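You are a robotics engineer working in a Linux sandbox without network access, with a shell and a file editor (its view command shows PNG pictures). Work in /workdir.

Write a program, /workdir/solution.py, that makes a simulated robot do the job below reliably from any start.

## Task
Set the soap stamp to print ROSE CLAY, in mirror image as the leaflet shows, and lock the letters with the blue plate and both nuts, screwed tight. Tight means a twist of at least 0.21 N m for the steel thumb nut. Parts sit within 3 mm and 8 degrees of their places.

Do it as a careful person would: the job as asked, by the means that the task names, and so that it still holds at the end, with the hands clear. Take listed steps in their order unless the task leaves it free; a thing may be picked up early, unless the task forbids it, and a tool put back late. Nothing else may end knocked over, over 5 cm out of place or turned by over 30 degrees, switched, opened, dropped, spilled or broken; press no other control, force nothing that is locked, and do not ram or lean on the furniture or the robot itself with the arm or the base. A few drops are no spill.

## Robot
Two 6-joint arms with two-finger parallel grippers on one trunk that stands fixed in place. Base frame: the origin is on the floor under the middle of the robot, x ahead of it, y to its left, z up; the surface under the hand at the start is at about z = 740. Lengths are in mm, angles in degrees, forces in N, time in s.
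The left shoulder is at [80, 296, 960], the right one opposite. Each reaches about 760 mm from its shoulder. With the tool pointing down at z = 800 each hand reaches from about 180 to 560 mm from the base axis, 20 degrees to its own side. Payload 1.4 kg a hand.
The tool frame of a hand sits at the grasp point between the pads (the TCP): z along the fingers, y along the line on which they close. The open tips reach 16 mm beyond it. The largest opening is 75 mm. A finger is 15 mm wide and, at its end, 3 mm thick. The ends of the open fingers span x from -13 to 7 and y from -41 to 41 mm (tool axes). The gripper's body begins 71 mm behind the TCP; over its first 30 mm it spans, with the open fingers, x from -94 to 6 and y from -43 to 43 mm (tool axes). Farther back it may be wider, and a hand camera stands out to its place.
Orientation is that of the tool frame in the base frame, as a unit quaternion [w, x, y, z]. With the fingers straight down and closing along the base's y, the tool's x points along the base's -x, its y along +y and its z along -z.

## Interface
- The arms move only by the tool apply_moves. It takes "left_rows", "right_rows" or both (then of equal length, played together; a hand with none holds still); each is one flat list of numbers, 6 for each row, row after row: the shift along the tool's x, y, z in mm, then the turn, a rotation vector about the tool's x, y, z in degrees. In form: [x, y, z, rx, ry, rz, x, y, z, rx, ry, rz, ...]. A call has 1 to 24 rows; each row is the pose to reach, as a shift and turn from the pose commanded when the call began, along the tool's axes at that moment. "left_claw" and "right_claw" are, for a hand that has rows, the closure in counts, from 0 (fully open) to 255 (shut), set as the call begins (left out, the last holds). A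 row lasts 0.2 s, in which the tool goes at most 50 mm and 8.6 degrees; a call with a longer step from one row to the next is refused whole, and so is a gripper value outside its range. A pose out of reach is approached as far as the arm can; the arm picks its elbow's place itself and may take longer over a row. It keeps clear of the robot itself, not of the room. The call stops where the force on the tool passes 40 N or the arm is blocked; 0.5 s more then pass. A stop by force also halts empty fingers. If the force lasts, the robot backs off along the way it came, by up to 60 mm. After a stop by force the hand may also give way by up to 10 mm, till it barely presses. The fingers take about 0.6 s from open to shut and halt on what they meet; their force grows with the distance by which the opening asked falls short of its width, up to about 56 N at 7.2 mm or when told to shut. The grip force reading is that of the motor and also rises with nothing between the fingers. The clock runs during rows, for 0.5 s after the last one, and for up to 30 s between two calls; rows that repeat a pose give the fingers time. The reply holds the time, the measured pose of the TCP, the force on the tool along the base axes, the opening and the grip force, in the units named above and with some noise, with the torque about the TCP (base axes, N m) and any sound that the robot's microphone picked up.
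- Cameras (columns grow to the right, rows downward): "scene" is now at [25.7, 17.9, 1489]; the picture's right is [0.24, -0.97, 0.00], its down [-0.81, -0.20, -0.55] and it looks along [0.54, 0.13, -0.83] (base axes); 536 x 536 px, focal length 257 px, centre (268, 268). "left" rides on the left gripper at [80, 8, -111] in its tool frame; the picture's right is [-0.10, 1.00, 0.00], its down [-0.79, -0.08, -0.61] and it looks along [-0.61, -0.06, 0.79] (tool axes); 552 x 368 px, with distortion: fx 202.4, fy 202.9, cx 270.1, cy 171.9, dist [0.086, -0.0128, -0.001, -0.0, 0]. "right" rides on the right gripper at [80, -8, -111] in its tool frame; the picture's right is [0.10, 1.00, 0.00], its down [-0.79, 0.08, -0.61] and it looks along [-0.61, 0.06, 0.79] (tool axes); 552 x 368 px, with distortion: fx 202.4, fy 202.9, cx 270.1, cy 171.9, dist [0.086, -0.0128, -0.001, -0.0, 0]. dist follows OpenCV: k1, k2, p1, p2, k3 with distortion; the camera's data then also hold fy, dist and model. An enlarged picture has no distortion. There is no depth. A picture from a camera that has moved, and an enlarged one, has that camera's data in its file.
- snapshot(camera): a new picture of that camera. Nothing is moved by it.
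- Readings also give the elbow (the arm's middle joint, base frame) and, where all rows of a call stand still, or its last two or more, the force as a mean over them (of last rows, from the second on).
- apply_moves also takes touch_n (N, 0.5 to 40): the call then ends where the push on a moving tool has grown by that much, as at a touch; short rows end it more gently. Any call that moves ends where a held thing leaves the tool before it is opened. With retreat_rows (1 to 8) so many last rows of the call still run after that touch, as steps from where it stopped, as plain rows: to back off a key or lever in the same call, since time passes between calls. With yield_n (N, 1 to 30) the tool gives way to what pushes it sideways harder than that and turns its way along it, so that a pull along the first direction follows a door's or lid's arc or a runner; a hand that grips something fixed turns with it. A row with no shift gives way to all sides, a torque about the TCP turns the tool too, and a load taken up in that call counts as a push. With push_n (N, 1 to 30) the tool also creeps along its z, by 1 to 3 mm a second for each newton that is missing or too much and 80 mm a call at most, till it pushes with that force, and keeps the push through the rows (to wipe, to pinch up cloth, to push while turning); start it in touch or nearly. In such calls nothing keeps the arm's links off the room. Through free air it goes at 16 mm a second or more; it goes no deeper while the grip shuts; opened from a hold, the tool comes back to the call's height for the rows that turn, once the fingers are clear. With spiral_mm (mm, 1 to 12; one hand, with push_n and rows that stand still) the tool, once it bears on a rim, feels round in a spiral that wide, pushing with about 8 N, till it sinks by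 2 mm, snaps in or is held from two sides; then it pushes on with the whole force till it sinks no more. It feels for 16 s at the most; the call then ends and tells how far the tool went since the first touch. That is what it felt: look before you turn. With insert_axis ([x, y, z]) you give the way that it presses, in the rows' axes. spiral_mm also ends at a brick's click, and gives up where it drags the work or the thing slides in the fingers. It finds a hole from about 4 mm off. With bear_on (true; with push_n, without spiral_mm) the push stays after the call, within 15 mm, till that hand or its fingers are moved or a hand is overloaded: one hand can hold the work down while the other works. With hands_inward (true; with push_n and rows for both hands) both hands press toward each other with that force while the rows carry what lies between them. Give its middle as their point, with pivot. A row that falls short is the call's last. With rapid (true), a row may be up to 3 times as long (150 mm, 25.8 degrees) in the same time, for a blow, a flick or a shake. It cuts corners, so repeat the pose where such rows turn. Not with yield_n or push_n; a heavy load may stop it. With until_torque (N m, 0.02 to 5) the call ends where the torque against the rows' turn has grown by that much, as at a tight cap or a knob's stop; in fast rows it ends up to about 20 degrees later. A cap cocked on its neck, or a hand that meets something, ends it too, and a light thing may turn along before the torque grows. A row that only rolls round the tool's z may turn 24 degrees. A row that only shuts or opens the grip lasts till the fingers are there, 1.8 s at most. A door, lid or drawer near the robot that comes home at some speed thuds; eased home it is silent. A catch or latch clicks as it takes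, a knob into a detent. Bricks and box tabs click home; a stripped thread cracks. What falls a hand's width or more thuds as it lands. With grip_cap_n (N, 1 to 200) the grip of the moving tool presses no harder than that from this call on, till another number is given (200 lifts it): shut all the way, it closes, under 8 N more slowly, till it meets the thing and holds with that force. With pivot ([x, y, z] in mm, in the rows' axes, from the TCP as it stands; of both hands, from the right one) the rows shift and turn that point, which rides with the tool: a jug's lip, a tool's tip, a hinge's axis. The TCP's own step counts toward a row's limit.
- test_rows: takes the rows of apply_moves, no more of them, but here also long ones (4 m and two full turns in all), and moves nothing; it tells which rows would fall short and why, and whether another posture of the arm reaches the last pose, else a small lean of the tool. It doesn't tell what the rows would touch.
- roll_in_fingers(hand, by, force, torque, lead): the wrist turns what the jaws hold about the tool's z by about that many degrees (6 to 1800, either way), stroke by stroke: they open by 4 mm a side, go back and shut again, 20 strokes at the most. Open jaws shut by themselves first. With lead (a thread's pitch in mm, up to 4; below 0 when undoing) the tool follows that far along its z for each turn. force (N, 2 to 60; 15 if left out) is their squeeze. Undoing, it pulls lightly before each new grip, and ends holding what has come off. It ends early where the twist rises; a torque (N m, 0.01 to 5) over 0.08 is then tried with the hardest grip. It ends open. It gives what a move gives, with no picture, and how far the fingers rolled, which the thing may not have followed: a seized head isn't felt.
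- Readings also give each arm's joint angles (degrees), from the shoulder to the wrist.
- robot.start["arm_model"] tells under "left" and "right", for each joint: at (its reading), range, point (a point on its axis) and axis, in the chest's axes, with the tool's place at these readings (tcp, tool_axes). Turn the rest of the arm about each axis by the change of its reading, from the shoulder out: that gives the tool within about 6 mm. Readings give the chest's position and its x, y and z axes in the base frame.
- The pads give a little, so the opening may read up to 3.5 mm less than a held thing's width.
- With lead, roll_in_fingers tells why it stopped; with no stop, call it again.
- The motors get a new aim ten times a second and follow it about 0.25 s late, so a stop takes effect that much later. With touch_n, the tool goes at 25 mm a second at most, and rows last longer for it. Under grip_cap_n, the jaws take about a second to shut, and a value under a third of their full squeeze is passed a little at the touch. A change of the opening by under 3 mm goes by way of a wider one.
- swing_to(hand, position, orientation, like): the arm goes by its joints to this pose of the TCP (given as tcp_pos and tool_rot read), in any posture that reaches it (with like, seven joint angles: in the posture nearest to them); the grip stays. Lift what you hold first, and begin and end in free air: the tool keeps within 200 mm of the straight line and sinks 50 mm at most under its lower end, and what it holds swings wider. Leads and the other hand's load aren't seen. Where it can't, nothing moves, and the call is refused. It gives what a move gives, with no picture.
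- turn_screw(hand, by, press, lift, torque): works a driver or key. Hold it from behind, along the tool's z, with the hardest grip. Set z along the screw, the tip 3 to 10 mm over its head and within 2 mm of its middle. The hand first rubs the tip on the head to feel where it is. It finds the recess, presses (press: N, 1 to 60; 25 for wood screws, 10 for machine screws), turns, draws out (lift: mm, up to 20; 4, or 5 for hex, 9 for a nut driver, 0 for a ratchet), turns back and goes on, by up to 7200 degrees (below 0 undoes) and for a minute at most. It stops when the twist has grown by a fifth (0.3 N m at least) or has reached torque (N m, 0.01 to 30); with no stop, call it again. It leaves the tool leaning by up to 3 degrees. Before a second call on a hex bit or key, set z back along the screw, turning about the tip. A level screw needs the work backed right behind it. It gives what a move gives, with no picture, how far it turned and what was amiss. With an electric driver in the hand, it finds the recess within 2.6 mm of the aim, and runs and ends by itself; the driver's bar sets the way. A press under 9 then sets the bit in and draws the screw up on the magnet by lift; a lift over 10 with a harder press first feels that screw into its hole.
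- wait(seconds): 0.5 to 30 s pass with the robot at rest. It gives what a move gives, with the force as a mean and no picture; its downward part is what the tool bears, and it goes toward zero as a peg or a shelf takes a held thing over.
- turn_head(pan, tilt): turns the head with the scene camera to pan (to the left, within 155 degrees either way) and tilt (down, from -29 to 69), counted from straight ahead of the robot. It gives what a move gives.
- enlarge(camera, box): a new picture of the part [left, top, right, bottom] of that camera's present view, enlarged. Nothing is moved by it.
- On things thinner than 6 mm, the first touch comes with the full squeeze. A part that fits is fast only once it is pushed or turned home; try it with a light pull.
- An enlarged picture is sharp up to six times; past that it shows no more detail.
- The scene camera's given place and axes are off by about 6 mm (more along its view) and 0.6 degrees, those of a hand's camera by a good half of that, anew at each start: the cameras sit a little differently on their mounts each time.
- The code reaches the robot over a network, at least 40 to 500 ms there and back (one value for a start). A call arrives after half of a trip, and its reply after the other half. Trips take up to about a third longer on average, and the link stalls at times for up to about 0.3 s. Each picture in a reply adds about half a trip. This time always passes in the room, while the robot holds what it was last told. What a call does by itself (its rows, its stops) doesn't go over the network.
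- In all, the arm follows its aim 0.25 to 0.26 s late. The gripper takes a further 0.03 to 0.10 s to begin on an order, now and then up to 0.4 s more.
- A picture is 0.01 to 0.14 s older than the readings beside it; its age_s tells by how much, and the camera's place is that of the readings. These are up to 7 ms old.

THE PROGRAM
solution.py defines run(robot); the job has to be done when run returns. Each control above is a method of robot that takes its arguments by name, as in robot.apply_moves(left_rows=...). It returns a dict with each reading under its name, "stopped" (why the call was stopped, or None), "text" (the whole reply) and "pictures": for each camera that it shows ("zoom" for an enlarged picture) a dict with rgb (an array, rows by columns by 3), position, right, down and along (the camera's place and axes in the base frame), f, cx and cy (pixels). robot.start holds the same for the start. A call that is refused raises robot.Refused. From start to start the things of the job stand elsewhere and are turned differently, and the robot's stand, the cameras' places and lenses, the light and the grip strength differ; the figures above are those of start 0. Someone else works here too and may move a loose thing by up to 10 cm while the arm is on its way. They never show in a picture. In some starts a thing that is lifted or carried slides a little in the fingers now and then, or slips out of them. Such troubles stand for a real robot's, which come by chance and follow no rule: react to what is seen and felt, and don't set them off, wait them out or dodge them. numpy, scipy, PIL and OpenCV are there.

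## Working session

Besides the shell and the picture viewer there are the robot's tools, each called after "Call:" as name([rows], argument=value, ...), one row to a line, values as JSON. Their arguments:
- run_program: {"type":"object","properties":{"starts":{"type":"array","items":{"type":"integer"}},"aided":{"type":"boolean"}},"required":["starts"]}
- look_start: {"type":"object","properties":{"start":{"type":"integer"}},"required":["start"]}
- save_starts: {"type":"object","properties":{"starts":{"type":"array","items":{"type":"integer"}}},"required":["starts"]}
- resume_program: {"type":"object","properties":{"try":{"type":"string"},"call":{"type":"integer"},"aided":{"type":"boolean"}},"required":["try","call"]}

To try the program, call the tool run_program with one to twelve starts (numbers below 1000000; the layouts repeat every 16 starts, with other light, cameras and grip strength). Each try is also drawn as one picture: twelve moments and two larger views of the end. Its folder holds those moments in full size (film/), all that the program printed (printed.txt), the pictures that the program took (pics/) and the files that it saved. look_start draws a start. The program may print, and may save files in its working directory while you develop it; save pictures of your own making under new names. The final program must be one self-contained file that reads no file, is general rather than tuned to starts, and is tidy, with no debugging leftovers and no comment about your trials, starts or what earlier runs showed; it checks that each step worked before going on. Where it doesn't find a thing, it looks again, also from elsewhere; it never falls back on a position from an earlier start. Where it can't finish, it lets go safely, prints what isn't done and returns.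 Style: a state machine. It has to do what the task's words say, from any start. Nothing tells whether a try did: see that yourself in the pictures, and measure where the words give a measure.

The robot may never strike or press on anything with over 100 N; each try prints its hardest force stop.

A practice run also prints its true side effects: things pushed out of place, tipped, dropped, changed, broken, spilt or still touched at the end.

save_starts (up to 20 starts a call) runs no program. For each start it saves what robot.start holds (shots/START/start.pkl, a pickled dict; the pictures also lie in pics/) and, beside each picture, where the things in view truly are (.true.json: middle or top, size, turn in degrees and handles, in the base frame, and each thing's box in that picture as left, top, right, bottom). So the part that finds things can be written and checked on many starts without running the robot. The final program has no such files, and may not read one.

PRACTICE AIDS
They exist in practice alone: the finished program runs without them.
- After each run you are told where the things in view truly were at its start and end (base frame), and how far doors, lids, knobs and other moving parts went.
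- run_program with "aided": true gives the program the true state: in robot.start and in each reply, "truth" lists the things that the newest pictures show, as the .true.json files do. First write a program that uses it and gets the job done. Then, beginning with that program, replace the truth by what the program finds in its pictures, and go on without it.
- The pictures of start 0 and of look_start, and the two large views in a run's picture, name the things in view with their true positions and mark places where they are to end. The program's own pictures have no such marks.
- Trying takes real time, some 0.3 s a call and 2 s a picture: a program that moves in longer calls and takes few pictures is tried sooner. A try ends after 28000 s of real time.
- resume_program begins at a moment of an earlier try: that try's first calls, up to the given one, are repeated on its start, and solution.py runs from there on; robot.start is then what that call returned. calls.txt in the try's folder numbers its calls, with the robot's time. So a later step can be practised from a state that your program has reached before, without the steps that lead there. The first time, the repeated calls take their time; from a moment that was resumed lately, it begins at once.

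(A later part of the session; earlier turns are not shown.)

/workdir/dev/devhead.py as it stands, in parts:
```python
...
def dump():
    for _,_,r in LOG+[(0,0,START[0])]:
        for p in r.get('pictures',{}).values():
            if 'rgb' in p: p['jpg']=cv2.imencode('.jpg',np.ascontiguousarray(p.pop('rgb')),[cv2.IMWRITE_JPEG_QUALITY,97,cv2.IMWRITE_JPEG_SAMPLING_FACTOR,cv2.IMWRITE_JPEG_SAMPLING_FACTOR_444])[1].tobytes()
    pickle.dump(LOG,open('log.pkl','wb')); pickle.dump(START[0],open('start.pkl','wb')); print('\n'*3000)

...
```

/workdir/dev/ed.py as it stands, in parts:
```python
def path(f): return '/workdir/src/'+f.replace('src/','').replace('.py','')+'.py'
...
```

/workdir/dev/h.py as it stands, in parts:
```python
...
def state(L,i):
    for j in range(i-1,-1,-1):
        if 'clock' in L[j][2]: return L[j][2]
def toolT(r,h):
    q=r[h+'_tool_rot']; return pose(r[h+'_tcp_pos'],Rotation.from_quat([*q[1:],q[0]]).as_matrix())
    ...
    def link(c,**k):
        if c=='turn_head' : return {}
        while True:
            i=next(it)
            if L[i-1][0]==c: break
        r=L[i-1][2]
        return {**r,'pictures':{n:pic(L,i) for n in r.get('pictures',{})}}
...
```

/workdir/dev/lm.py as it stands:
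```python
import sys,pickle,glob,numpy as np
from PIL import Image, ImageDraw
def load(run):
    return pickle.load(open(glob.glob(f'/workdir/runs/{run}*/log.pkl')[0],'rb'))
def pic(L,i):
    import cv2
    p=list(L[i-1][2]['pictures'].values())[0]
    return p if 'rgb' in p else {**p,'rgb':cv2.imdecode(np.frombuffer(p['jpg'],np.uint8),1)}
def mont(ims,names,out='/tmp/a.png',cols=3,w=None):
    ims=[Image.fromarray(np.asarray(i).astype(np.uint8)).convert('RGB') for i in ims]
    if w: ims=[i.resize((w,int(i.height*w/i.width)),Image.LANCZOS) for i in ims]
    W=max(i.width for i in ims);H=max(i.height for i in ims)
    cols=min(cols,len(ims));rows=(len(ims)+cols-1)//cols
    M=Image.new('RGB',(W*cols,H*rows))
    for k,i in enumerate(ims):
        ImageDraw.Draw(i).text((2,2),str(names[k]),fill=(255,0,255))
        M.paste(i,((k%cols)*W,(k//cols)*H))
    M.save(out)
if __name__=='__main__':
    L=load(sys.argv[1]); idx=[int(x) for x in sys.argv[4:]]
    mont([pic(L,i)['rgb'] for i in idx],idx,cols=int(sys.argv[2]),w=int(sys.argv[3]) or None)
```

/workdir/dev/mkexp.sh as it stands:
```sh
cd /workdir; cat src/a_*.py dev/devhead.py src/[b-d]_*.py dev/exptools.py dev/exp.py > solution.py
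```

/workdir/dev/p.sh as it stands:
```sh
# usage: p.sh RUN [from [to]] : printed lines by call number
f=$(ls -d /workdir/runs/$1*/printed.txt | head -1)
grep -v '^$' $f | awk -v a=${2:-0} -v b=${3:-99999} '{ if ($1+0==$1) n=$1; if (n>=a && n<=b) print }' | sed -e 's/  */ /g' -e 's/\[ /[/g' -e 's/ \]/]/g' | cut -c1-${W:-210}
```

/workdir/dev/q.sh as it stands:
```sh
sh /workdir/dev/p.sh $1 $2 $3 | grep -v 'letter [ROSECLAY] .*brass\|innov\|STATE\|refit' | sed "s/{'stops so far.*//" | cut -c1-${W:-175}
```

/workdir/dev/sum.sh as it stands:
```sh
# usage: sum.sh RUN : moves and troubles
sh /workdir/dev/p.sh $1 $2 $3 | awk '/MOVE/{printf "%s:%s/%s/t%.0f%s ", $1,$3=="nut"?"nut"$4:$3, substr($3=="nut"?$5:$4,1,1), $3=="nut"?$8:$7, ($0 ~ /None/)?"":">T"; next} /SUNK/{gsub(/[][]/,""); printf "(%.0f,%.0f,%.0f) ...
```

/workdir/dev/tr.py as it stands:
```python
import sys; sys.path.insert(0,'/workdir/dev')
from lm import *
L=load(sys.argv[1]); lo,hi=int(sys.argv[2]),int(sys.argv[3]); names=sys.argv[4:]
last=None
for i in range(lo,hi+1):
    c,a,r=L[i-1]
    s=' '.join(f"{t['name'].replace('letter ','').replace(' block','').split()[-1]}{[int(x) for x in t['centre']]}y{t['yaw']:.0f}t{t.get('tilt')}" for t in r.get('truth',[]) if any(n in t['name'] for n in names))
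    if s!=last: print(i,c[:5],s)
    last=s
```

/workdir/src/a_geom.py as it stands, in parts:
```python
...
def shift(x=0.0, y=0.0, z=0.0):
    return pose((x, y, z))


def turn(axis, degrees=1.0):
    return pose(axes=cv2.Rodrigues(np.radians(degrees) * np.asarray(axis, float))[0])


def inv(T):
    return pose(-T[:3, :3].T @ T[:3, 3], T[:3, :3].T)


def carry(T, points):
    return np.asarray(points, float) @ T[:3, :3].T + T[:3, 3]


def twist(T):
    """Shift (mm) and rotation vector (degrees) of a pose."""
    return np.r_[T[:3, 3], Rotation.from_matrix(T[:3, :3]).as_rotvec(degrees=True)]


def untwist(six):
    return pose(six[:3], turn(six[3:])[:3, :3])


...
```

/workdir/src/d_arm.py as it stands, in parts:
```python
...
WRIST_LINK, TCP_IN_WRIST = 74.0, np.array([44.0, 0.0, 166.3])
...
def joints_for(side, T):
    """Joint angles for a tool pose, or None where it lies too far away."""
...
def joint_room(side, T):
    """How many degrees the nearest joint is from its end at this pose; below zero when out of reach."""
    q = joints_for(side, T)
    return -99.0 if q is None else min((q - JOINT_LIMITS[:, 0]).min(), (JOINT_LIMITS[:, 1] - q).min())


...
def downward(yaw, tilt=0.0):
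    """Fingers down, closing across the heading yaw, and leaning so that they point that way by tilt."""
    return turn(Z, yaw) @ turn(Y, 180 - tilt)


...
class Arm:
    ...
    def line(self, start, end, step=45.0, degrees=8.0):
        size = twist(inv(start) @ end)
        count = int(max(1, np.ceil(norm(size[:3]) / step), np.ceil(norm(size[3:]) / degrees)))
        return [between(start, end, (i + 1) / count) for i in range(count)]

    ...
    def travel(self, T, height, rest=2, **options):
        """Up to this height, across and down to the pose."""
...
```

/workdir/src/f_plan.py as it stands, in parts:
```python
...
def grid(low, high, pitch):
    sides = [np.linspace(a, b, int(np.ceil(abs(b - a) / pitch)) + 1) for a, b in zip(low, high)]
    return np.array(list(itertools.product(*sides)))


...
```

```bash
cd /workdir; grep -h "REACH" runs/02[23]*/printed.txt | sed 's/.*can: //' | cut -c1-130; grep -c REACH runs/02[23]*/printed.txt | grep -v ':0'; W=200 sh dev/q.sh 023_start28 176 200
```

```text
row 1 (row 1: joint 4 at its end (1 is at the shoulder); short by 6.0 mm and 2.0 d
row 1 (row 1: joint 4 at its end (1 is at the shoulder); short by 14.0 mm and 4.0 
row 1 (row 1: joint 4 at its end (1 is at the shoulder); short by 14.0 mm and 4.0 
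row 5 (row 5: joint 4 at its end (1 is at the shoulder); short by 17.0 mm and 0.0 
row 1 (row 1: joint 4 at its end (1 is at the shoulder); short by 44.0 mm and 1.0 
row 2 (row 2: joint 4 at its end (1 is at the shoulder); short by 11.0 mm and 0.0 
row 1 (row 1: joint 4 at its end (1 is at the shoulder); short by 38.0 mm and 0.0 
row 9 (row 9: the arm would meet the robot's body; short by 15.0 mm and 3.0 degree
row 1 (row 1: the arm would meet the robot's body; short by 6.0 mm and 6.0 degrees
row 9 (row 9: the arm would meet the robot's body; short by 3.0 mm and 1.0 degrees
row 3 (row 3: the arm would meet the robot's body; short by 26.0 mm and 6.0 degree
row 1 (row 1: the arm would meet the robot's body; short by 15.0 mm and 8.0 degree
row 2 (row 2: the arm would meet the robot's body; short by 8.0 mm and 0.0 degrees
row 1 (row 1: the arm would meet the robot's body; short by 15.0 mm and 3.0 degree
row 1 (row 1: the arm would meet the robot's body; short by 14.0 mm and 3.0 degree
row 8 (row 8: the arm would meet the robot's body; short by 7.0 mm and 1.0 degrees
row 1 (row 1: the arm would meet the robot's body; short by 10.0 mm and 6.0 degree
row 10 (row 10: the arm would meet the robot's body; short by 10.0 mm and 2.0 degr
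row 1 (row 1: the arm would meet the robot's body; short by 10.0 mm and 6.0 degree
row 10 (row 10: the arm would meet the robot's body; short by 13.0 mm and 3.0 degr
row 1 (row 1: the arm would meet the robot's body; short by 6.0 mm and 6.0 degrees
row 7 (row 7: the arm would meet the robot's body; short by 5.0 mm and 1.0 degrees
row 1 (row 1: the arm would meet the robot's body; short by 5.0 mm and 6.0 degrees
row 10 (row 10: the arm would meet the robot's body; short by 11.0 mm and 2.0 degr
row 1 (row 1: the arm would meet the robot's body; short by 10.0 mm and 5.0 degree
runs/022_start10/printed.txt:7
runs/023_start17/printed.txt:5
runs/023_start20/printed.txt:3
runs/023_start28/printed.txt:4
runs/023_start29/printed.txt:6
176 289.7s l n7 {} [428.7 151.9 774.8] err [-1.5 1.2 -0.2] [0. 0.4 0.] F [0.2 -0.2 0.4] op 13.0 
177 291.1s l n4 {} [433.5 149.3 772.] err [3.1 -1.4 6.2] [-0.6 -0.8 -0.] F [-1.8 1. 2.6] op 13.0 
177 TOUCH [-2.36 -2.84 2.76 0.38 -0.79 -0.43]
178 292.2s l n2 {} [434.2 149.3 772.7] err [0.7 0. 0.7] [0.1 0. 0.1] F [1.5 -0.7 -0.6] op 13.0 
179 294.6s l n8 {'left_claw': 133} [434.5 148.6 810.] err [0.6 -0.5 -0.7] [0.1 0. -0.1] F [-1.1 0.7 0.1] op 35.9 
180 sight L 15 0.98 50 [0.19 1.32 0.46 0.72 0.17 0.14]
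180 MOVE L left 0.08 tilt 20.0 None
181 299.5s l n19 {'left_claw': 133} [443.1 150.7 811.1] err [1.6 -1.6 3.8] [-0. -0.4 -0.2] F [1.8 -0.8 0.9] op 35.9 
182 sight L 15 0.92 52 [-1.01 -1. -0.01 -0.13 -0.12 -0.57]
183 301.9s l n7 {} [440.9 153.7 774.4] err [1.7 -0.9 4.3] [-0.1 -0.6 -0.1] F [0.7 -0.8 0.4] op 35.9 
184 304.3s l n8 {'grip_cap_n': 200, 'left_claw': 255} [438.9 155.1 846.] err [-1. 0.9 -3.4] [0.4 0.4 -0.1] F [0.5 0.3 -1.2] op 13.0 
185 309.6s l n23 {} [350. -36.9 829.7] err [-0.6 1.4 1.4] [-0. 0.4 -0.2] F [1.2 -1.7 0.2] op 13.0 
186 held L 0.93 37 [-1.01 0.01 2.46 -0.28 -1.61 0.] open 13.0
187 sight holder 12 0.93 127 [0.17 -1.5 -0. 0.45 0.05 0.17]
188 312.0s l n6 {} [354.4 -40.5 805.7] err [0. -0.4 2.8] [-0.2 -0.1 -0.1] F [-0.9 -0.4 0.] op 13.0 
189 sight holder 8 0.9 115 [2.53 0.72 -0.29 0.91 -0.36 0.09]
189 hover est-plan [-1.9 -2.3 1.5] true-est [1. -0.6 -1.5] tilt 17/16
190 315.0s l n19 {} [345.9 -33.1 789.] err [-6.3 -10.3 29.9] [-7.6 -18. -0.2] F [4. -2.4 2.1] op 13.0 {'left hand out of reach, approached as far as the arm can': "row 10 (row 10: the arm would meet t
190 REACH out of reach, approached as far as the arm can: row 10 (row 10: the arm would meet the robot's body; short by 10.0 mm and 2.0 degr
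190 SUNK [-6.83 1.52 7.67 -10.96 -11.85 -0.63]
191 315.8s l n4 {} [345.9 -33.1 789.] err [0. 0. 0.] [-0. 0. 0.1] F [3.8 -2.4 2.4] op 13.0 {'left hand out of reach, approached as far as the arm can': "row 1 (row 1: the arm would meet the robot's bo
191 REACH out of reach, approached as far as the arm can: row 1 (row 1: the arm would meet the robot's body; short by 10.0 mm and 6.0 degree
192 317.5s l n5 {} [333.3 -20.9 803.6] err [-12.1 12.1 -21.7] [3.7 4.2 -0.8] F [4.2 -6.5 -3.3] op 13.0 
192 MOVE L left 0.35 tilt 18.48 None
193 320.1s l n10 {} [341.3 -28.8 822.3] err [-12.9 8. -5.1] [2.9 2.7 -0.8] F [-0.9 2.8 0.1] op 13.0 
194 held L 0.98 37 [-0.01 -0.01 0.04 -0.09 -0.23 -0.02] open 13.0
195 sight holder 12 0.96 130 [-2.66 1.92 0.68 -0.09 0.17 -0.5]
196 322.3s l n5 {} [345.7 -34. 807.] err [-12.3 8.2 -2.5] [2.5 2.2 -1.1] F [-1.9 3.2 0.] op 13.0 
197 sight holder 8 0.98 109 [-0.31 -0.46 1.2 -0.75 -0.04 -0.11]
197 hover est-plan [-5.4 5.8 2.4] true-est [1.5 -0.2 -1.5] tilt 19/18
198 327.1s l n19 {} [342.5 -39.8 783.1] err [-9.6 -14.4 19.] [-3. 0.6 -0.6] F [-2.4 -0.2 6.9] op 13.0 
198 SUNK [-19.87 2.46 0.03 1.05 3.13 -0.57]
199 328.1s l n2 {} [340.3 -42. 784.3] err [-2.3 -2.2 1.3] [-0.4 -0.2 -0.1] F [3.8 -5.2 1.4] op 13.0 
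200 330.6s l n8 {'left_claw': 180} [332. -30.5 826.3] err [-10.7 9.7 -7.5] [3. 2.1 -0.6] F [-0.5 0.7 -1.2] op 22.1 
```

```bash
cd /workdir; for s in 17 20 29; do echo == $s; sh dev/p.sh 023_start$s | grep "REACH\|SUNK\|MOVE\|^[a-z]" | grep -B1 -A1 REACH | sed 's/out of reach, approached as far as the arm can: row [0-9]* //' | cut -c1-120; done; for s in 18 19 20 23 24 25 27 31; do echo == $s; sh dev/sum.sh 023_start$s | tr '\n' ' ' | sed 's/; the commanded pose is now the measured one//g' | cut -c1-1100; echo; done
```

```text
== 17
31 MOVE R left 0.09 tilt 20.0 None
42 REACH (row 9: the arm would meet the robot's body; short by 15.0 mm and 3.0 degree
42 SUNK [-1.76 2.59 12.35 11.43 13.25 -0.22]
43 REACH (row 1: the arm would meet the robot's body; short by 6.0 mm and 6.0 degrees
44 MOVE R left 0.0 tilt 18.64 None
--
174 MOVE plate right 3.46 tilt 40.0 None
184 REACH (row 9: the arm would meet the robot's body; short by 3.0 mm and 1.0 degrees
185 REACH (row 3: the arm would meet the robot's body; short by 26.0 mm and 6.0 degree
185 SUNK [-5.93 -8.12 21.09 19.64 -0.36 1.25]
186 REACH (row 1: the arm would meet the robot's body; short by 15.0 mm and 8.0 degree
187 MOVE plate right 2.98 tilt 40.05 [353.08 -2. 740. 0. 0. 0.]
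== 20
16 MOVE nut 1 left 0.32 tilt 10.0 [311.54 108. 740. 0. 0. 0.]
46 REACH (row 2: the arm would meet the robot's body; short by 8.0 mm and 0.0 degrees
47 REACH (row 1: the arm would meet the robot's body; short by 15.0 mm and 3.0 degree
48 REACH (row 1: the arm would meet the robot's body; short by 14.0 mm and 3.0 degree
62 MOVE R left 2.14 tilt 10.02 None
== 29
16 MOVE R left 3.2 tilt 9.99 None
32 REACH (row 10: the arm would meet the robot's body; short by 13.0 mm and 3.0 degr
32 SUNK [-2.08 -2.63 6.04 10.57 13.21 -0.06]
33 REACH (row 1: the arm would meet the robot's body; short by 6.0 mm and 6.0 degrees
34 MOVE R left 0.47 tilt 7.33 None
--
110 MOVE C left 0.79 tilt 10.35 None
122 REACH (row 7: the arm would meet the robot's body; short by 5.0 mm and 1.0 degrees
122 SUNK [-0.88 1.64 10.83 10.6 12.96 -0.05]
123 REACH (row 1: the arm would meet the robot's body; short by 5.0 mm and 6.0 degrees
124 MOVE C left 0.0 tilt 10.33 None
130 REACH (row 10: the arm would meet the robot's body; short by 11.0 mm and 2.0 degr
130 SUNK [3.01 1.48 10.45 -9.92 11.96 -0.31]
131 REACH (row 1: the arm would meet the robot's body; short by 10.0 mm and 5.0 degree
132 MOVE C left 0.0 tilt 10.32 None
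== 18
2:SURVEY 16:DRAG 20:DRAG     !! drag: stopped in row 5 (left hand): the arm was blocked 30:SURVEY 41:DRAG     !! drag: stopped in row 3 (left hand): the arm was blocked 49:SURVEY 60:R/r/t20>T 75:R/l/t20 (0,1,1) 90:O/l/t40>T 103:O/l/t20 (-1,0,-0) 116:S/l/t30 (2,-1,-0) 130:E/l/t20>T 143:E/l/t20 (-1,0,-0) 156:C/l/t20 (-1,0,0) 169:L/r/t20>T 181:L/l/t20 (-1,1,-0) 195:A/l/t20 (-0,-0,-1) 212:Y/l/t56>T 223:Y/l/t20 (-1,0,-1) 236:SURVEY 247:plate/r/t30>T 260:plate/l/t0 (3,2,-1) 283:nut1/r/t10>T 296:nut1/l/t10 (0,-1,6) 313:TIGHTEN 342:nut2/r/t40>T 354:nut2/l/t10 (-1,-2,5) 371:TIGHTEN 405:TIGHTEN 413:SURVEY  

== 19
2:SURVEY 16:A/l/t20>T 31:DRAG 44:SURVEY 55:R/l/t10 (1,-1,-2) 69:O/l/t30 (0,0,-1) 83:S/l/t20 (0,0,-1) 98:E/r/t48>T 116:E/l/t20 (-1,-0,-0) 131:C/l/t30 (-0,-0,-1) 146:L/l/t20 (-0,-1,-0) 159:A/l/t20 (-0,-1,-2) 172:Y/l/t20 (-1,-1,-2) 186:SURVEY 197:plate/l/t20 (1,1,2)     !! press_plate: stopped in row 2 (left hand): the force on the tool passed its limit at 40 N (the readings are fr 214:SURVEY 225:nut1/l/t10 (-0,-3,5) 240:TIGHTEN 269:nut2/l/t56>T 282:nut2/l/t10 (0,-2,4) 298:TIGHTEN 325:TIGHTEN 333:SURVEY  

== 20
2:SURVEY 16:nut1/l/t10>T 33:DRAG 51:SURVEY 62:R/l/t10 (-0,-0,-1) 76:O/l/t20 (-0,1,-1) 91:S/l/t30 (2,-1,-0) 105:E/l/t10 (-1,-1,-2) 118:C/l/t20>T 130:C/l/t20 (1,-1,-0) 146:L/l/t20>T 159:L/l/t20 (0,-1,-1) 173:A/l/t20 (-0,-1,-1) 187:Y/r/t30 (0,-0,-1) 205:SURVEY 216:plate/r/t0 (0,-1,4)     !! press_plate: stopped in row 2 (right hand): the force on the tool passed its limit at 40 N (the readings are f 234:SURVEY 245:nut1/l/t10 (5,-1,5) 261:TIGHTEN 288:nut2/l/t10 (2,-0,4) 306:TIGHTEN 335:TIGHTEN     !! check_nut: the nut is not seen down on the plate 344:SURVEY 355:TIGHTEN     !! tighten: the jaws have lost the nut 361:SURVEY 372:TIGHTEN 379:SURVEY  

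== 23
2:SURVEY 16:R/l/t30 24:R/l/t29 (3,1,0) 37:O/r/t20 (-1,3,-0) 59:S/r/t48>T 74:S/r/t20 (-0,1,-1) 88:E/l/t20 (-0,1,-1) 104:C/l/t10 (1,2,-1) 118:L/r/t30>T 131:L/l/t20 (-0,0,-1) 145:A/l/t20 (0,1,-0) 159:Y/l/t30>T 172:Y/r/t20 (-1,-0,-1) 187:SURVEY 198:plate/r/t10 (-2,1,4) 219:nut1/l/t10 (2,2,5) 235:TIGHTEN 264:nut2/l/t10 (3,1,6) 279:TIGHTEN 308:TIGHTEN 315:SURVEY  

== 24
2:SURVEY 16:R/l/t48>T 32:R/r/t20 (-1,2,-0) 52:O/l/t30 (-1,1,-1) 66:S/r/t30 (-2,0,1) 81:E/l/t30>T 95:E/r/t20 (-1,1,1) 109:C/l/t20>T 121:C/r/t20 (0,2,0) 135:L/r/t20 (-1,0,0) 148:A/l/t20>T 161:A/r/t20 (-0,1,-1) 175:Y/l/t30>T 189:Y/r/t20 (-1,0,-1) 203:SURVEY 214:plate/r/t40 (3,-1,16) 233:plate/r/t37 (1,2,4) 248:nut1/r/t10 (-1,-1,6) 263:TIGHTEN 289:nut2/r/t30 (-2,1,7) 305:TIGHTEN 342:TIGHTEN 349:SURVEY  

== 25
2:SURVEY 16:E/l/t20>T 33:L/l/t20>T 45:DRAG     !! drag: stopped in row 5 (left hand): the arm was blocked 53:SURVEY 64:DRAG     !! drag: stopped in row 5 (left hand): the arm was blocked 72:SURVEY 83:R/l/t48>T 96:R/l/t20 (-1,1,0) 110:O/r/t40>T 126:O/l/t20 (-1,0,1) 143:S/r/t40>T 148:S/r/t39>T 160:S/l/t20 (2,-1,1) 176:E/l/t20 180:E/l/t21 (-2,1,1) 193:C/l/t20 (-2,0,1) 207:L/l/t20 (-2,1,1) 220:A/l/t20 (-0,0,-0) 235:Y/l/t20 (-1,1,-0) 248:SURVEY 259:plate/r/t10>T 273:plate/l/t0 (-1,-0,-0) 296:nut1/l/t10     !! pick: nut 1 is not where it was 304:SURVEY 315:nut1/l/t10 (-0,-3,6) 333:TIGHTEN 361:nut2/l/t10 (-0,-2,6) 380:TIGHTEN 412:TIGHTEN 423:SURVEY  

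== 27
2:SURVEY 16:DRAG 20:DRAG     !! drag: stopped in row 5 (left hand): the arm was blocked 28:SURVEY 39:R/l/t20 (-2,-1,1) 52:O/r/t48>T 70:O/l/t20 (-0,-1,-2) 86:S/r/t20 (-1,-0,-2) 100:E/r/t20>T 111:E/l/t20 (-1,1,-0) 127:C/r/t56>T 143:C/l/t20 (-1,-2,-1) 157:L/l/t20 (-2,0,0) 170:A/l/t30 (-2,-1,-1) 183:Y/r/t20 (-0,0,-3) 197:SURVEY 208:plate/r/t40 (0,-1,2) 231:nut1/r/t10     !! pick: the jaws have missed nut 1 238:SURVEY 249:nut1/r/t10 (-0,-1,6) 266:TIGHTEN 295:nut2/l/t40>T 308:nut2/l/t10 (-2,-0,5) 323:TIGHTEN 350:TIGHTEN 358:SURVEY  

== 31
2:SURVEY 16:nut2/l/t10>T     !! pick: nut 2 is not where it was 27:SURVEY 38:nut2/l/t10>T 50:DRAG 63:SURVEY 74:R/l/t56>T 85:R/l/t20 (1,-0,1) 98:O/l/t20 (-1,-0,0) 111:S/l/t48>T 123:S/l/t20 (1,-0,0) 136:E/l/t20 (-0,-1,-1) 150:C/l/t48>T 152:C/l/t44>T 163:C/l/t20 (1,-0,0) 176:L/l/t20 (0,-0,-1) 190:A/l/t20 (1,0,-0) 203:Y/l/t10 (-0,-1,-1) 218:SURVEY 229:plate/r/t30 237:plate/r/t30 (3,-0,18) 250:plate/r/t30 (-2,-0,4) 265:nut1/r/t10 (1,2,7) 281:TIGHTEN 307:nut2/l/t10 (1,0,6) 323:TIGHTEN     !! tighten: stopped in row 5 (left hand): the held thing left the tool; the commanded pose is now the measured on 352:SURVEY 363:TIGHTEN 370:TIGHTEN 377:SURVEY  
```

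```bash
cd /workdir; cat > /tmp/t.py <<'EOF'
import sys,re; sys.path.insert(0,'/workdir/dev')
from h import *
for run,calls in (('023_start17',(42,184)),('023_start20',(46,)),('023_start29',(32,122,130)),('023_start28',(190,))):
    L=load(run)
    for c in calls:
        a,r=L[c-1][1:]; h='left' if 'left_rows' in a else 'right'; side=1 if h=='left' else -1
        A=toolT(state(L,c-1),h); rows=np.reshape(a[h+'_rows'],(-1,6)); k=int(re.search(r'row (\d+): the arm would',r['text'])[1])
        for i in (k-2,k-1):
            T=A@untwist(rows[i]); P=carry(T,HAND_CORNERS); j=P[:,0].argmin(); W=T[:3,3]-T[:3,:3]@TCP_IN_WRIST
            print(run[-2:],c,i+1,h[0],T[:3,3].round(),'z',T[:3,2],'corner',P[j].round(),HAND_CORNERS[j],'wrist',W.round(),joints_for(side,T).round())
EOF
python3 /tmp/t.py
```

```text
17 42 8 l [292. 173. 773.] z [ 0.32 -0.24 -0.92] corner [160. 193. 856.] [  92.  -32. -123.] wrist [278. 202. 942.] [ 24.  11. 149.  -3.  85.   9.]
17 42 9 l [284. 181. 769.] z [ 0.29 -0.21 -0.93] corner [154. 198. 856.] [  92.  -32. -123.] wrist [275. 205. 939.] [ 24.  11. 149.  -1.  86.   9.]
17 184 8 r [313. 133. 765.] z [ 0.57  0.06 -0.82] corner [163. 132. 810.] [  92.  -32. -123.] wrist [252. 105. 923.] [ 65.  48.  91.  21. 119.  81.]
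17 184 9 r [310. 134. 765.] z [ 0.57  0.07 -0.82] corner [160. 132. 811.] [  92.  -32. -123.] wrist [250. 106. 923.] [ 65.  48.  91.  21. 119.  81.]
20 46 1 l [280. -58. 782.] z [ 0.19 -0.5  -0.84] corner [200.  66. 837.] [  92.  -32. -123.] wrist [263.  -9. 946.] [ 57.  30. 119.  -1.  83. -11.]
20 46 2 l [273. -63. 781.] z [ 0.19 -0.5  -0.84] corner [193.  60. 835.] [  92.  -32. -123.] wrist [255. -14. 945.] [ 58.  30. 119.  -1.  84.  -9.]
29 32 9 l [269. -41. 763.] z [ 0.15  0.02 -0.99] corner [155. -59. 869.] [  92.  -32. -123.] wrist [286. -51. 933.] [57. 44. 94. 38. 98. 47.]
29 32 10 l [261. -31. 760.] z [ 0.12  0.05 -0.99] corner [151. -52. 869.] [  92.  -32. -123.] wrist [284. -48. 930.] [57. 45. 94. 40. 98. 47.]
29 122 6 l [291. -38. 773.] z [ 0.25 -0.09 -0.96] corner [167. -45. 868.] [  92.  -32. -123.] wrist [291. -30. 944.] [ 55.  38. 102.  27.  99.  45.]
29 122 7 l [285. -29. 770.] z [ 0.24 -0.07 -0.97] corner [163. -38. 867.] [  92.  -32. -123.] wrist [288. -25. 942.] [ 55.  38. 103.  27.  99.  45.]
29 130 9 l [279. -73. 784.] z [ 0.3   0.16 -0.94] corner [ 150. -103.  869.] [  92.  -32. -123.] wrist [ 271. -110.  952.] [ 63.  52.  74.  55. 110.  51.]
29 130 10 l [272. -79. 783.] z [ 0.28  0.14 -0.95] corner [ 145. -106.  871.] [  92.  -32. -123.] wrist [ 267. -113.  952.] [ 63.  52.  74.  54. 108.  51.]
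28 190 9 l [311. -28. 775.] z [ 0.49  0.15 -0.86] corner [166. -50. 832.] [  92.   32. -123.] wrist [264. -36. 940.] [ 59.  38. 103.  30. 120.  80.]
28 190 10 l [302. -22. 771.] z [ 0.46  0.16 -0.87] corner [159. -44. 832.] [  92.   32. -123.] wrist [261. -35. 937.] [ 59.  38. 104.  32. 119.  80.]
```

```bash
cd /workdir; cat > dev/exp.py <<'EOF'
def exp(link,arm,right):
    right.travel(shift(250,-480,960)@downward(0),880)
    home=shift(430,150,860)@downward(-20,15)
    arm.travel(home,860)
    rng=np.random.default_rng(0); out=[]
    while len(out)<900:
        p=rng.uniform((200,-260,745),(370,420,870)); az=np.degrees(np.arctan2(p[1]-300,p[0]-60))
        T=shift(*p)@turn(np.r_[rng.normal(0,7,2),0])@downward(az+rng.uniform(-100,100),rng.uniform(-30,50))
        if joint_room(1,T)<3: continue
        M=T.copy(); M[:3,3]=(430,p[1],p[2]+20); 
        t=link.robot.test_rows(left_rows=[float(v) for v in twist(inv(arm.aim)@T)])['text']
        out.append((T,t))
    pickle.dump(out,open('body.pkl','wb'))
EOF
sh dev/mkexp.sh
```

```text
(no output)
```

Call:
run_program(starts=[7], aided=true)

```text
start 7: the program ran to its end; ended at 174 s after 904 calls; force stops 0; side effects: none; picture: runs/025_start7/film.png
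truly, at the start (base frame, mm): stamp holder middle [289.0, 150.0, 759.0], turned 88.0 degrees; letter r block middle [628.0, 168.0, 755.0], turned -140.0 degrees; letter o block middle [380.0, -25.0, 755.0], turned 119.0 degrees; letter s block middle [648.0, -16.0, 755.0], turned -3.0 degrees; letter e block middle [491.0, 10.0, 755.0], turned 107.0 degrees; letter c block middle [545.0, 438.0, 755.0], turned -2.0 degrees; letter l block middle [561.0, -31.0, 755.0], turned -136.0 degrees; letter a block middle [435.0, 203.0, 755.0], turned 149.0 degrees; letter y block middle [578.0, 32.0, 755.0], turned -9.0 degrees; keeper plate middle [481.0, -127.0, 759.0], turned -72.0 degrees; steel thumb nut middle [481.0, 180.0, 749.0], turned -28.0 degrees; steel thumb nut middle [538.0, 142.0, 749.0], turned 102.0 degrees; plate rest middle [481.0, -127.0, 748.0], turned -72.0 degrees; letter k block middle [468.0, 345.0, 755.0], turned -90.0 degrees; letter t block middle [598.0, 345.0, 755.0], turned -90.0 degrees
truly, at the end (base frame, mm): stamp holder middle [289.0, 150.0, 759.0], turned 88.0 degrees; letter r block middle [628.0, 168.0, 755.0], turned -140.0 degrees; letter o block middle [380.0, -25.0, 755.0], turned 119.0 degrees; letter s block middle [648.0, -16.0, 755.0], turned -3.0 degrees; letter e block middle [491.0, 10.0, 755.0], turned 107.0 degrees; letter c block middle [545.0, 438.0, 755.0], turned -2.0 degrees; letter l block middle [561.0, -31.0, 755.0], turned -136.0 degrees; letter a block middle [435.0, 203.0, 755.0], turned 149.0 degrees; letter y block middle [578.0, 32.0, 755.0], turned -9.0 degrees; keeper plate middle [481.0, -127.0, 759.0], turned -72.0 degrees; steel thumb nut middle [481.0, 180.0, 749.0], turned -28.0 degrees;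 steel thumb nut middle [538.0, 142.0, 749.0], turned 102.0 degrees; letter k block middle [468.0, 345.0, 755.0], turned -90.0 degrees; letter t block middle [598.0, 345.0, 755.0], turned -90.0 degrees; plate rest middle [481.0, -127.0, 748.0], turned -72.0 degrees; soap stamp leaflet middle [812.0, 47.0, 873.0], turned -95.0 degrees
```

```bash
cd /workdir; cat > /tmp/t.py <<'EOF'
import sys,re; sys.path.insert(0,'/workdir/dev')
from h import *
import matplotlib; matplotlib.use('Agg'); import matplotlib.pyplot as plt
D=pickle.load(open('/workdir/runs/025_start7/body.pkl','rb'))
print(collections.Counter(re.sub(r'[\d.]+','',t)[:110] for _,t in D).most_common(8))
bad=np.array(["body" in t for _,t in D]); ok=np.array(['every row' in t for _,t in D])
print([t for _,t in D if 'body' in t][0])
fig,ax=plt.subplots(2,2,figsize=(14,11))
C=np.array([carry(T,HAND_CORNERS)[carry(T,HAND_CORNERS)[:,0].argmin()] for T,_ in D]); W=np.array([T[:3,3]-T[:3,:3]@TCP_IN_WRIST for T,_ in D])
for m,c in ((ok,'g'),(bad,'r')):
    ax[0,0].plot(C[m,0],C[m,1],c+'.'); ax[0,1].plot(C[m,0],C[m,2],c+'.'); ax[1,0].plot(W[m,0],W[m,1],c+'.'); ax[1,1].plot(C[m,0],W[m,0],c+'.')
for a in ax.ravel(): a.grid()
plt.tight_layout(); plt.savefig('/tmp/a.png',dpi=80)
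EOF
python3 /tmp/t.py
```

```text
Traceback (most recent call last):
  File "/tmp/t.py", line 3, in <module>
    import matplotlib; matplotlib.use('Agg'); import matplotlib.pyplot as plt
    ^^^^^^^^^^^^^^^^^
ModuleNotFoundError: No module named 'matplotlib'
```

View /tmp/a.png

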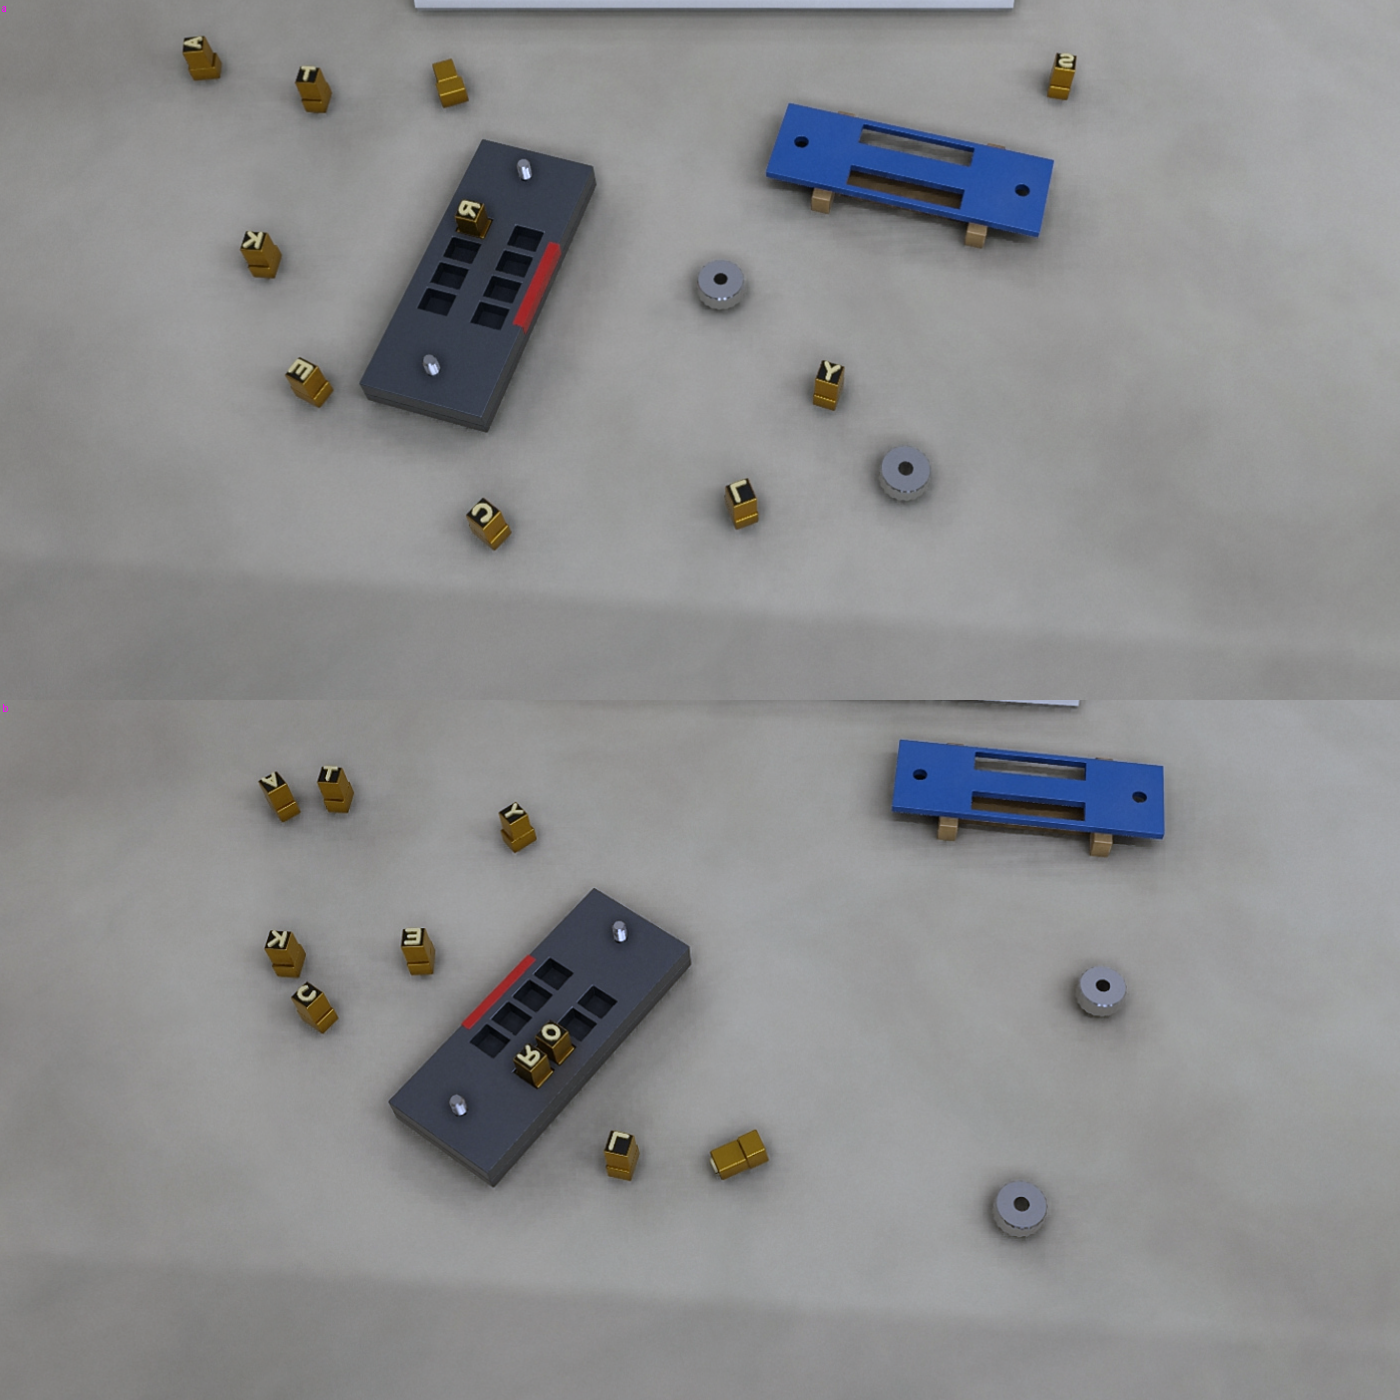

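```bash
cd /workdir; cat > /tmp/t.py <<'EOF'
import sys,re; sys.path.insert(0,'/workdir/dev')
from h import *
D=pickle.load(open('/workdir/runs/025_start7/body.pkl','rb'))
print(collections.Counter(re.sub(r'[\d.]+','',t)[:110] for _,t in D).most_common(5))
bad=np.array(["body" in t for _,t in D]); ok=np.array(['every row' in t for _,t in D])
C=np.array([carry(T,HAND_CORNERS)[carry(T,HAND_CORNERS)[:,0].argmin()] for T,_ in D]); W=np.array([T[:3,3]-T[:3,:3]@TCP_IN_WRIST for T,_ in D])
def sc(x,y,n):
    im=np.full((400,400,3),255,np.uint8); lo=np.array([x.min(),y.min()]); hi=np.array([x.max(),y.max()])
    P=lambda p:(int((p[0]-lo[0])/(hi[0]-lo[0])*390+5),int(395-(p[1]-lo[1])/(hi[1]-lo[1])*390))
    for v in range(-400,1200,50):
        if lo[0]<v<hi[0]: cv2.line(im,P((v,lo[1])),P((v,hi[1])),(200,200,200)); cv2.putText(im,str(v),P((v,lo[1])),0,.35,(0,0,0))
        if lo[1]<v<hi[1]: cv2.line(im,P((lo[0],v)),P((hi[0],v)),(200,200,200)); cv2.putText(im,str(v),P((lo[0],v)),0,.35,(0,0,0))
    for m,c in ((ok,(0,160,0)),(bad,(255,0,0))):
        for p in zip(x[m],y[m]): cv2.circle(im,P(p),2,c,-1)
    return im
mont([sc(C[:,0],C[:,1],0),sc(C[:,0],C[:,2],0),sc(W[:,0],W[:,1],0)],['corner x,y','corner x,z','wrist x,y'])
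EOF
python3 /tmp/t.py
```

```text
[('every row is in reach', 752), ("left hand would fall short: row  (row : the arm would meet the robot's body; short by  mm and  degrees; no cle", 148)]
```

View /tmp/a.png

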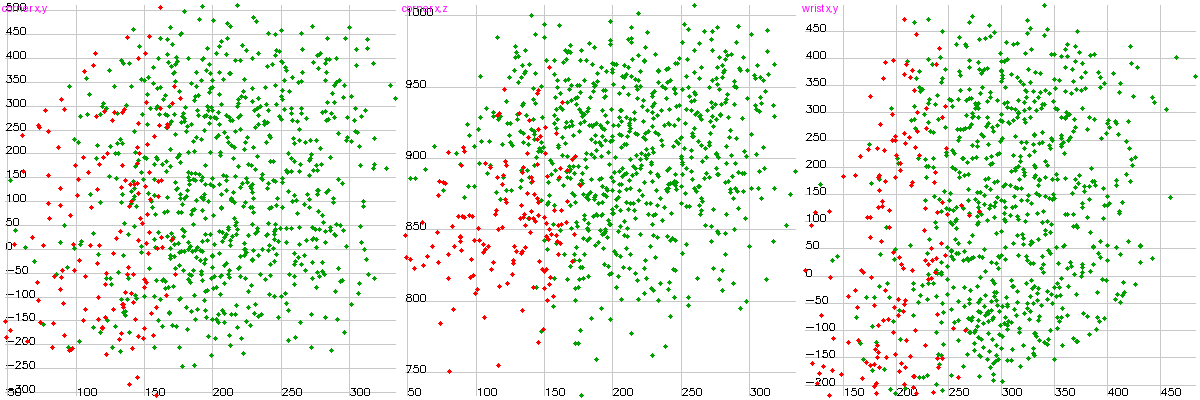

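```bash
cd /workdir; cat > /tmp/t.py <<'EOF'
import sys,re; sys.path.insert(0,'/workdir/dev')
from h import *
D=pickle.load(open('/workdir/runs/025_start7/body.pkl','rb'))
bad=np.array(["body" in t for _,t in D])
P=np.array([carry(T,HAND_CORNERS) for T,_ in D]); W=np.array([T[:3,3]-T[:3,:3]@TCP_IN_WRIST for T,_ in D]); Q=np.array([joints_for(1,T) for T,_ in D])
for x,z in ((180,860),(170,875),(170,885),(165,885),(175,880)):
    m=(P[:,:,::2]<(x,z)).all(2).any(1); print(x,z,'missed',(bad&~m).sum(),'false',(m&~bad).sum())
m=(P[:,:,::2]<(170,880)).all(2).any(1)
for i in np.flatnonzero(bad&~m): print(D[i][0][:3,3].round(),P[i][P[i][:,0].argmin()].round(),W[i].round(),Q[i].round(),re.search(r'short by [\d.]+',D[i][1])[0])
EOF
python3 /tmp/t.py
```

```text
180 860 missed 32 false 49
170 875 missed 24 false 45
170 885 missed 20 false 53
165 885 missed 25 false 46
175 880 missed 16 false 67
[213.  64. 799.] [147.  64. 915.] [248. 113. 959.] [ 45.  14. 136.  26.  55. -88.] short by 10.0
[205. 193. 773.] [161. 259. 887.] [244. 135. 930.] [ 42.  21. 137.  32.  88. -29.] short by 14.0
[210. 111. 773.] [152.  74. 888.] [214. 166. 936.] [ 41.   7. 156.  -3.  62. -57.] short by 22.0
[202. 373. 785.] [162. 296. 893.] [241. 418. 947.] [-33.  11. 145.  32.  94.  41.] short by 20.0
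[201. 238. 791.] [120. 193. 888.] [197. 249. 963.] [ 21. -10. 161.  30.  72. -99.] short by 37.0
[258. 124. 761.] [170.  20. 828.] [234.  29. 903.] [ 57.  38. 116.  43. 102. -58.] short by 3.0
[ 223. -256.  805.] [ 145. -269.  913.] [ 235. -213.  971.] [ 71.  67.  41.  50.  69. -54.] short by 15.0
[215. 335. 784.] [167. 262. 891.] [238. 388. 946.] [-26.   7. 150.  28.  88.  48.] short by 8.0
[203. -75. 786.] [ 134. -116.  893.] [209. -44. 955.] [ 67.  31. 112.  17.  73. -44.] short by 39.0
[209.  30. 817.] [150. 132. 922.] [207.  14. 988.] [ 63.  19. 121.  30.  89. -15.] short by 17.0
[225. -37. 779.] [173. -52. 901.] [247.  38. 933.] [ 54.  26. 131.  -5.  58. -46.] short by 3.0
[210. 335. 773.] [172. 342. 846.] [229. 308. 942.] [ -3.   3. 157.  25.  85. -85.] short by 19.0
[ 214. -142.  819.] [ 106. -125.  896.] [ 179. -162.  986.] [ 76.  55.  61.  69.  88. -93.] short by 21.0
[222. 317. 781.] [176. 316. 881.] [220. 266. 945.] [ 12.  -1. 159.  21.  93. -75.] short by 10.0
[ 202. -224.  822.] [ 132. -190.  931.] [ 240. -167.  980.] [ 69.  54.  64.  45.  57. -80.] short by 20.0
[240. 303. 848.] [121. 290. 949.] [ 247.  311. 1019.] [ -3. -15. 148.  35.  85.  -9.] short by 10.0
[215. 300. 799.] [171. 307. 899.] [214. 364. 958.] [-23.  -3. 156.  29.  83.  67.] short by 15.0
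[215.   5. 814.] [138. -39. 915.] [231.  -6. 985.] [ 61.  27. 110.  43.  73. -68.] short by 8.0
[203. 225. 810.] [ 80. 246. 904.] [201. 222. 982.] [ 29. -15. 159.  24.  99.  32.] short by 3.0
[ 209. -254.  805.] [ 159. -305.  918.] [ 219. -216.  972.] [ 73.  65.  47.  43.  77. -24.] short by 28.0
[212. 236. 852.] [146. 118. 921.] [ 184.  158. 1003.] [ 49.  -7. 146.  45. 104. -47.] short by 6.0
[224. 219. 822.] [145. 179. 945.] [199. 249. 990.] [ 20. -21. 160.  28.  69. -84.] short by 5.0
[227.  22. 840.] [116. -30. 930.] [ 177.   -2. 1003.] [ 69.  18. 118.  38.  96. -59.] short by 8.0
```

```bash
cd /workdir; W=190 sh dev/q.sh 023_start19 206 214; python3 dev/tr.py 023_start19 205 222 keeper; W=190 sh dev/q.sh 023_start20 226 234;  python3 dev/tr.py 023_start20 226 243 keeper; grep -h "PRESSED\|plate height" runs/023*/printed.txt | sed 's/  */ /g' | paste - - 
```

```text
206 384.0s l n24 {} [494.1 251. 796.2] err [6.3 -2.1 11.7] [-0.6 -1.6 -0.2] F [-4.1 0.6 4.5] op 57.3 
207 389.4s l n23 {} [501.9 252.8 778.9] err [13.8 -1.8 21.4] [-0.5 -3.3 -0.1] F [-2.8 -0.3 6.2] op 57.3 
207 SUNK [1.1 1.31 2.2 0.55 -0.55 0.01]
208 390.6s l n2 {} [502.3 252.4 780.8] err [0.4 -0.5 1.9] [-0.1 -0.3 -0.] F [1.8 -0.2 -0.1] op 57.3 
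209 393.1s l n7 {'left_claw': 10} [501.3 252.6 821.] err [-0.9 -0.3 -2.9] [-0.1 0.1 -0.1] F [0.5 -0.7 -0.2] op 72.2 
210 395.4s l n7 {'left_claw': 255} [505.8 248.9 818.1] err [1.3 0. 3.7] [-0.1 -0.3 0.1] F [2.5 -0.1 0.9] op 0.0 
211 sight holder 12 0.98 142 [1.02 -1.86 0.02 0.47 -0.46 -0.07]
212 398.0s l n6 {} [504.5 248.4 790.8] err [2.7 0.8 5.1] [-0.1 -0.5 -0.1] F [0.5 -1.1 -0.2] op 0.0 
213 399.3s l n24 {} [502.5 248.7 785.4] err [11.7 1.8 20.6] [0.3 -2.9 0.1] F [0.1 -0.1 -0.1] op 0.0 stopped in row 2 (left hand): the force on the tool passed its limit at 40 N (the readings
press_plate: stopped in row 2 (left hand): the force on the tool passed its limit at 40 N (the readings are from after the stop); the commanded pose is now the measured one
214 401.5s l n7 {'left_claw': 221} [503.3 249.9 849.5] err [0.4 1.3 -2.1] [-0.1 0.2 0.1] F [1.3 0.5 -2.6] op 10.1 
205 apply plate[504, 240, 802]y-74t21
206 apply plate[506, 240, 788]y-74t21
207 apply plate[511, 241, 770]y-74t1
209 apply plate[511, 241, 766]y-74t0
226 394.5s r n24 {} [367.5 -38. 794.4] err [3.7 0.4 9.6] [0.4 -0.5 -0.5] F [1.8 -1.7 1.9] op 57.5 
227 399.8s r n23 {} [366.9 -31.3 778.4] err [5.2 4.7 19.] [1.3 -0.8 -0.2] F [5.6 6.5 6.] op 57.5 
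227 SUNK [0.31 -1.2 4.1 -0.28 0.19 -0.2]
228 400.9s r n2 {} [366.1 -31. 779.4] err [-0.8 0.3 1.] [-0. 0.1 0.1] F [-0.6 -1.2 -0.3] op 57.5 
229 403.3s r n7 {'right_claw': 10} [365.8 -32.7 822.2] err [-1. -1.4 -1.1] [-0. 0.5 0.1] F [0.6 -0.5 -1.2] op 72.4 
230 405.0s r n5 {'right_claw': 255} [368.3 -29.4 817.6] err [0.9 0.6 3.1] [0.3 -0.3 0.2] F [0.3 -0.1 1.6] op 0.0 
231 sight holder 12 0.97 123 [0.53 -0.13 0.06 -1.73 0.13 0.18]
232 407.4s r n6 {} [367.5 -29.9 790.9] err [1. 1. 4.2] [0. -0.1 -0.1] F [0.5 -0.4 2.3] op 0.0 
233 408.6s r n24 {} [366.2 -30.3 786.5] err [3. 5.8 18.] [1.5 -0.9 -0.3] F [-0.6 0.3 0.8] op 0.0 stopped in row 2 (right hand): the force on the tool passed its limit at 40 N (the reading {'
press_plate: stopped in row 2 (right hand): the force on the tool passed its limit at 40 N (the readings are from after the stop); the commanded pose is now the measured one
234 410.9s r n7 {'right_claw': 221} [366.6 -30.8 846.] err [0.4 -0.5 -4.] [-0.1 0.2 0.] F [-2.2 -2.2 -0.7] op 10.0 
226 apply plate[373, -37, 788]y-165t22
227 apply plate[371, -31, 771]y-165t0
229 apply plate[371, -31, 766]y-165t0
233 apply plate[371, -30, 766]y-165t0
213 PRESSED [-3.37 0.45 -0.13 -0.1 -0.91 -0.05]	216 plate height -0.27
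280 PRESSED [-0.53 2.09 -0.03 -0.31 0.03 0.18]	283 plate height 0.15
216 PRESSED [-7.36 -2.84 -0.38 0.77 -1.42 -0.35]	219 plate height -0.11
245 PRESSED [ 1.48 -0.31 -0.14 0.16 0.4 -0.07]	248 plate height -0.58
293 PRESSED [-1.43 0.56 -0.42 0.38 -0.15 -0.2 ]	296 plate height 0.01
228 PRESSED [-6.69 0.9 0.64 -0.68 -1.66 0.84]	231 plate height 0.01
262 PRESSED [-4.58 1.6 -1.18 -0.36 -0.82 0. ]	265 plate height -0.03
```

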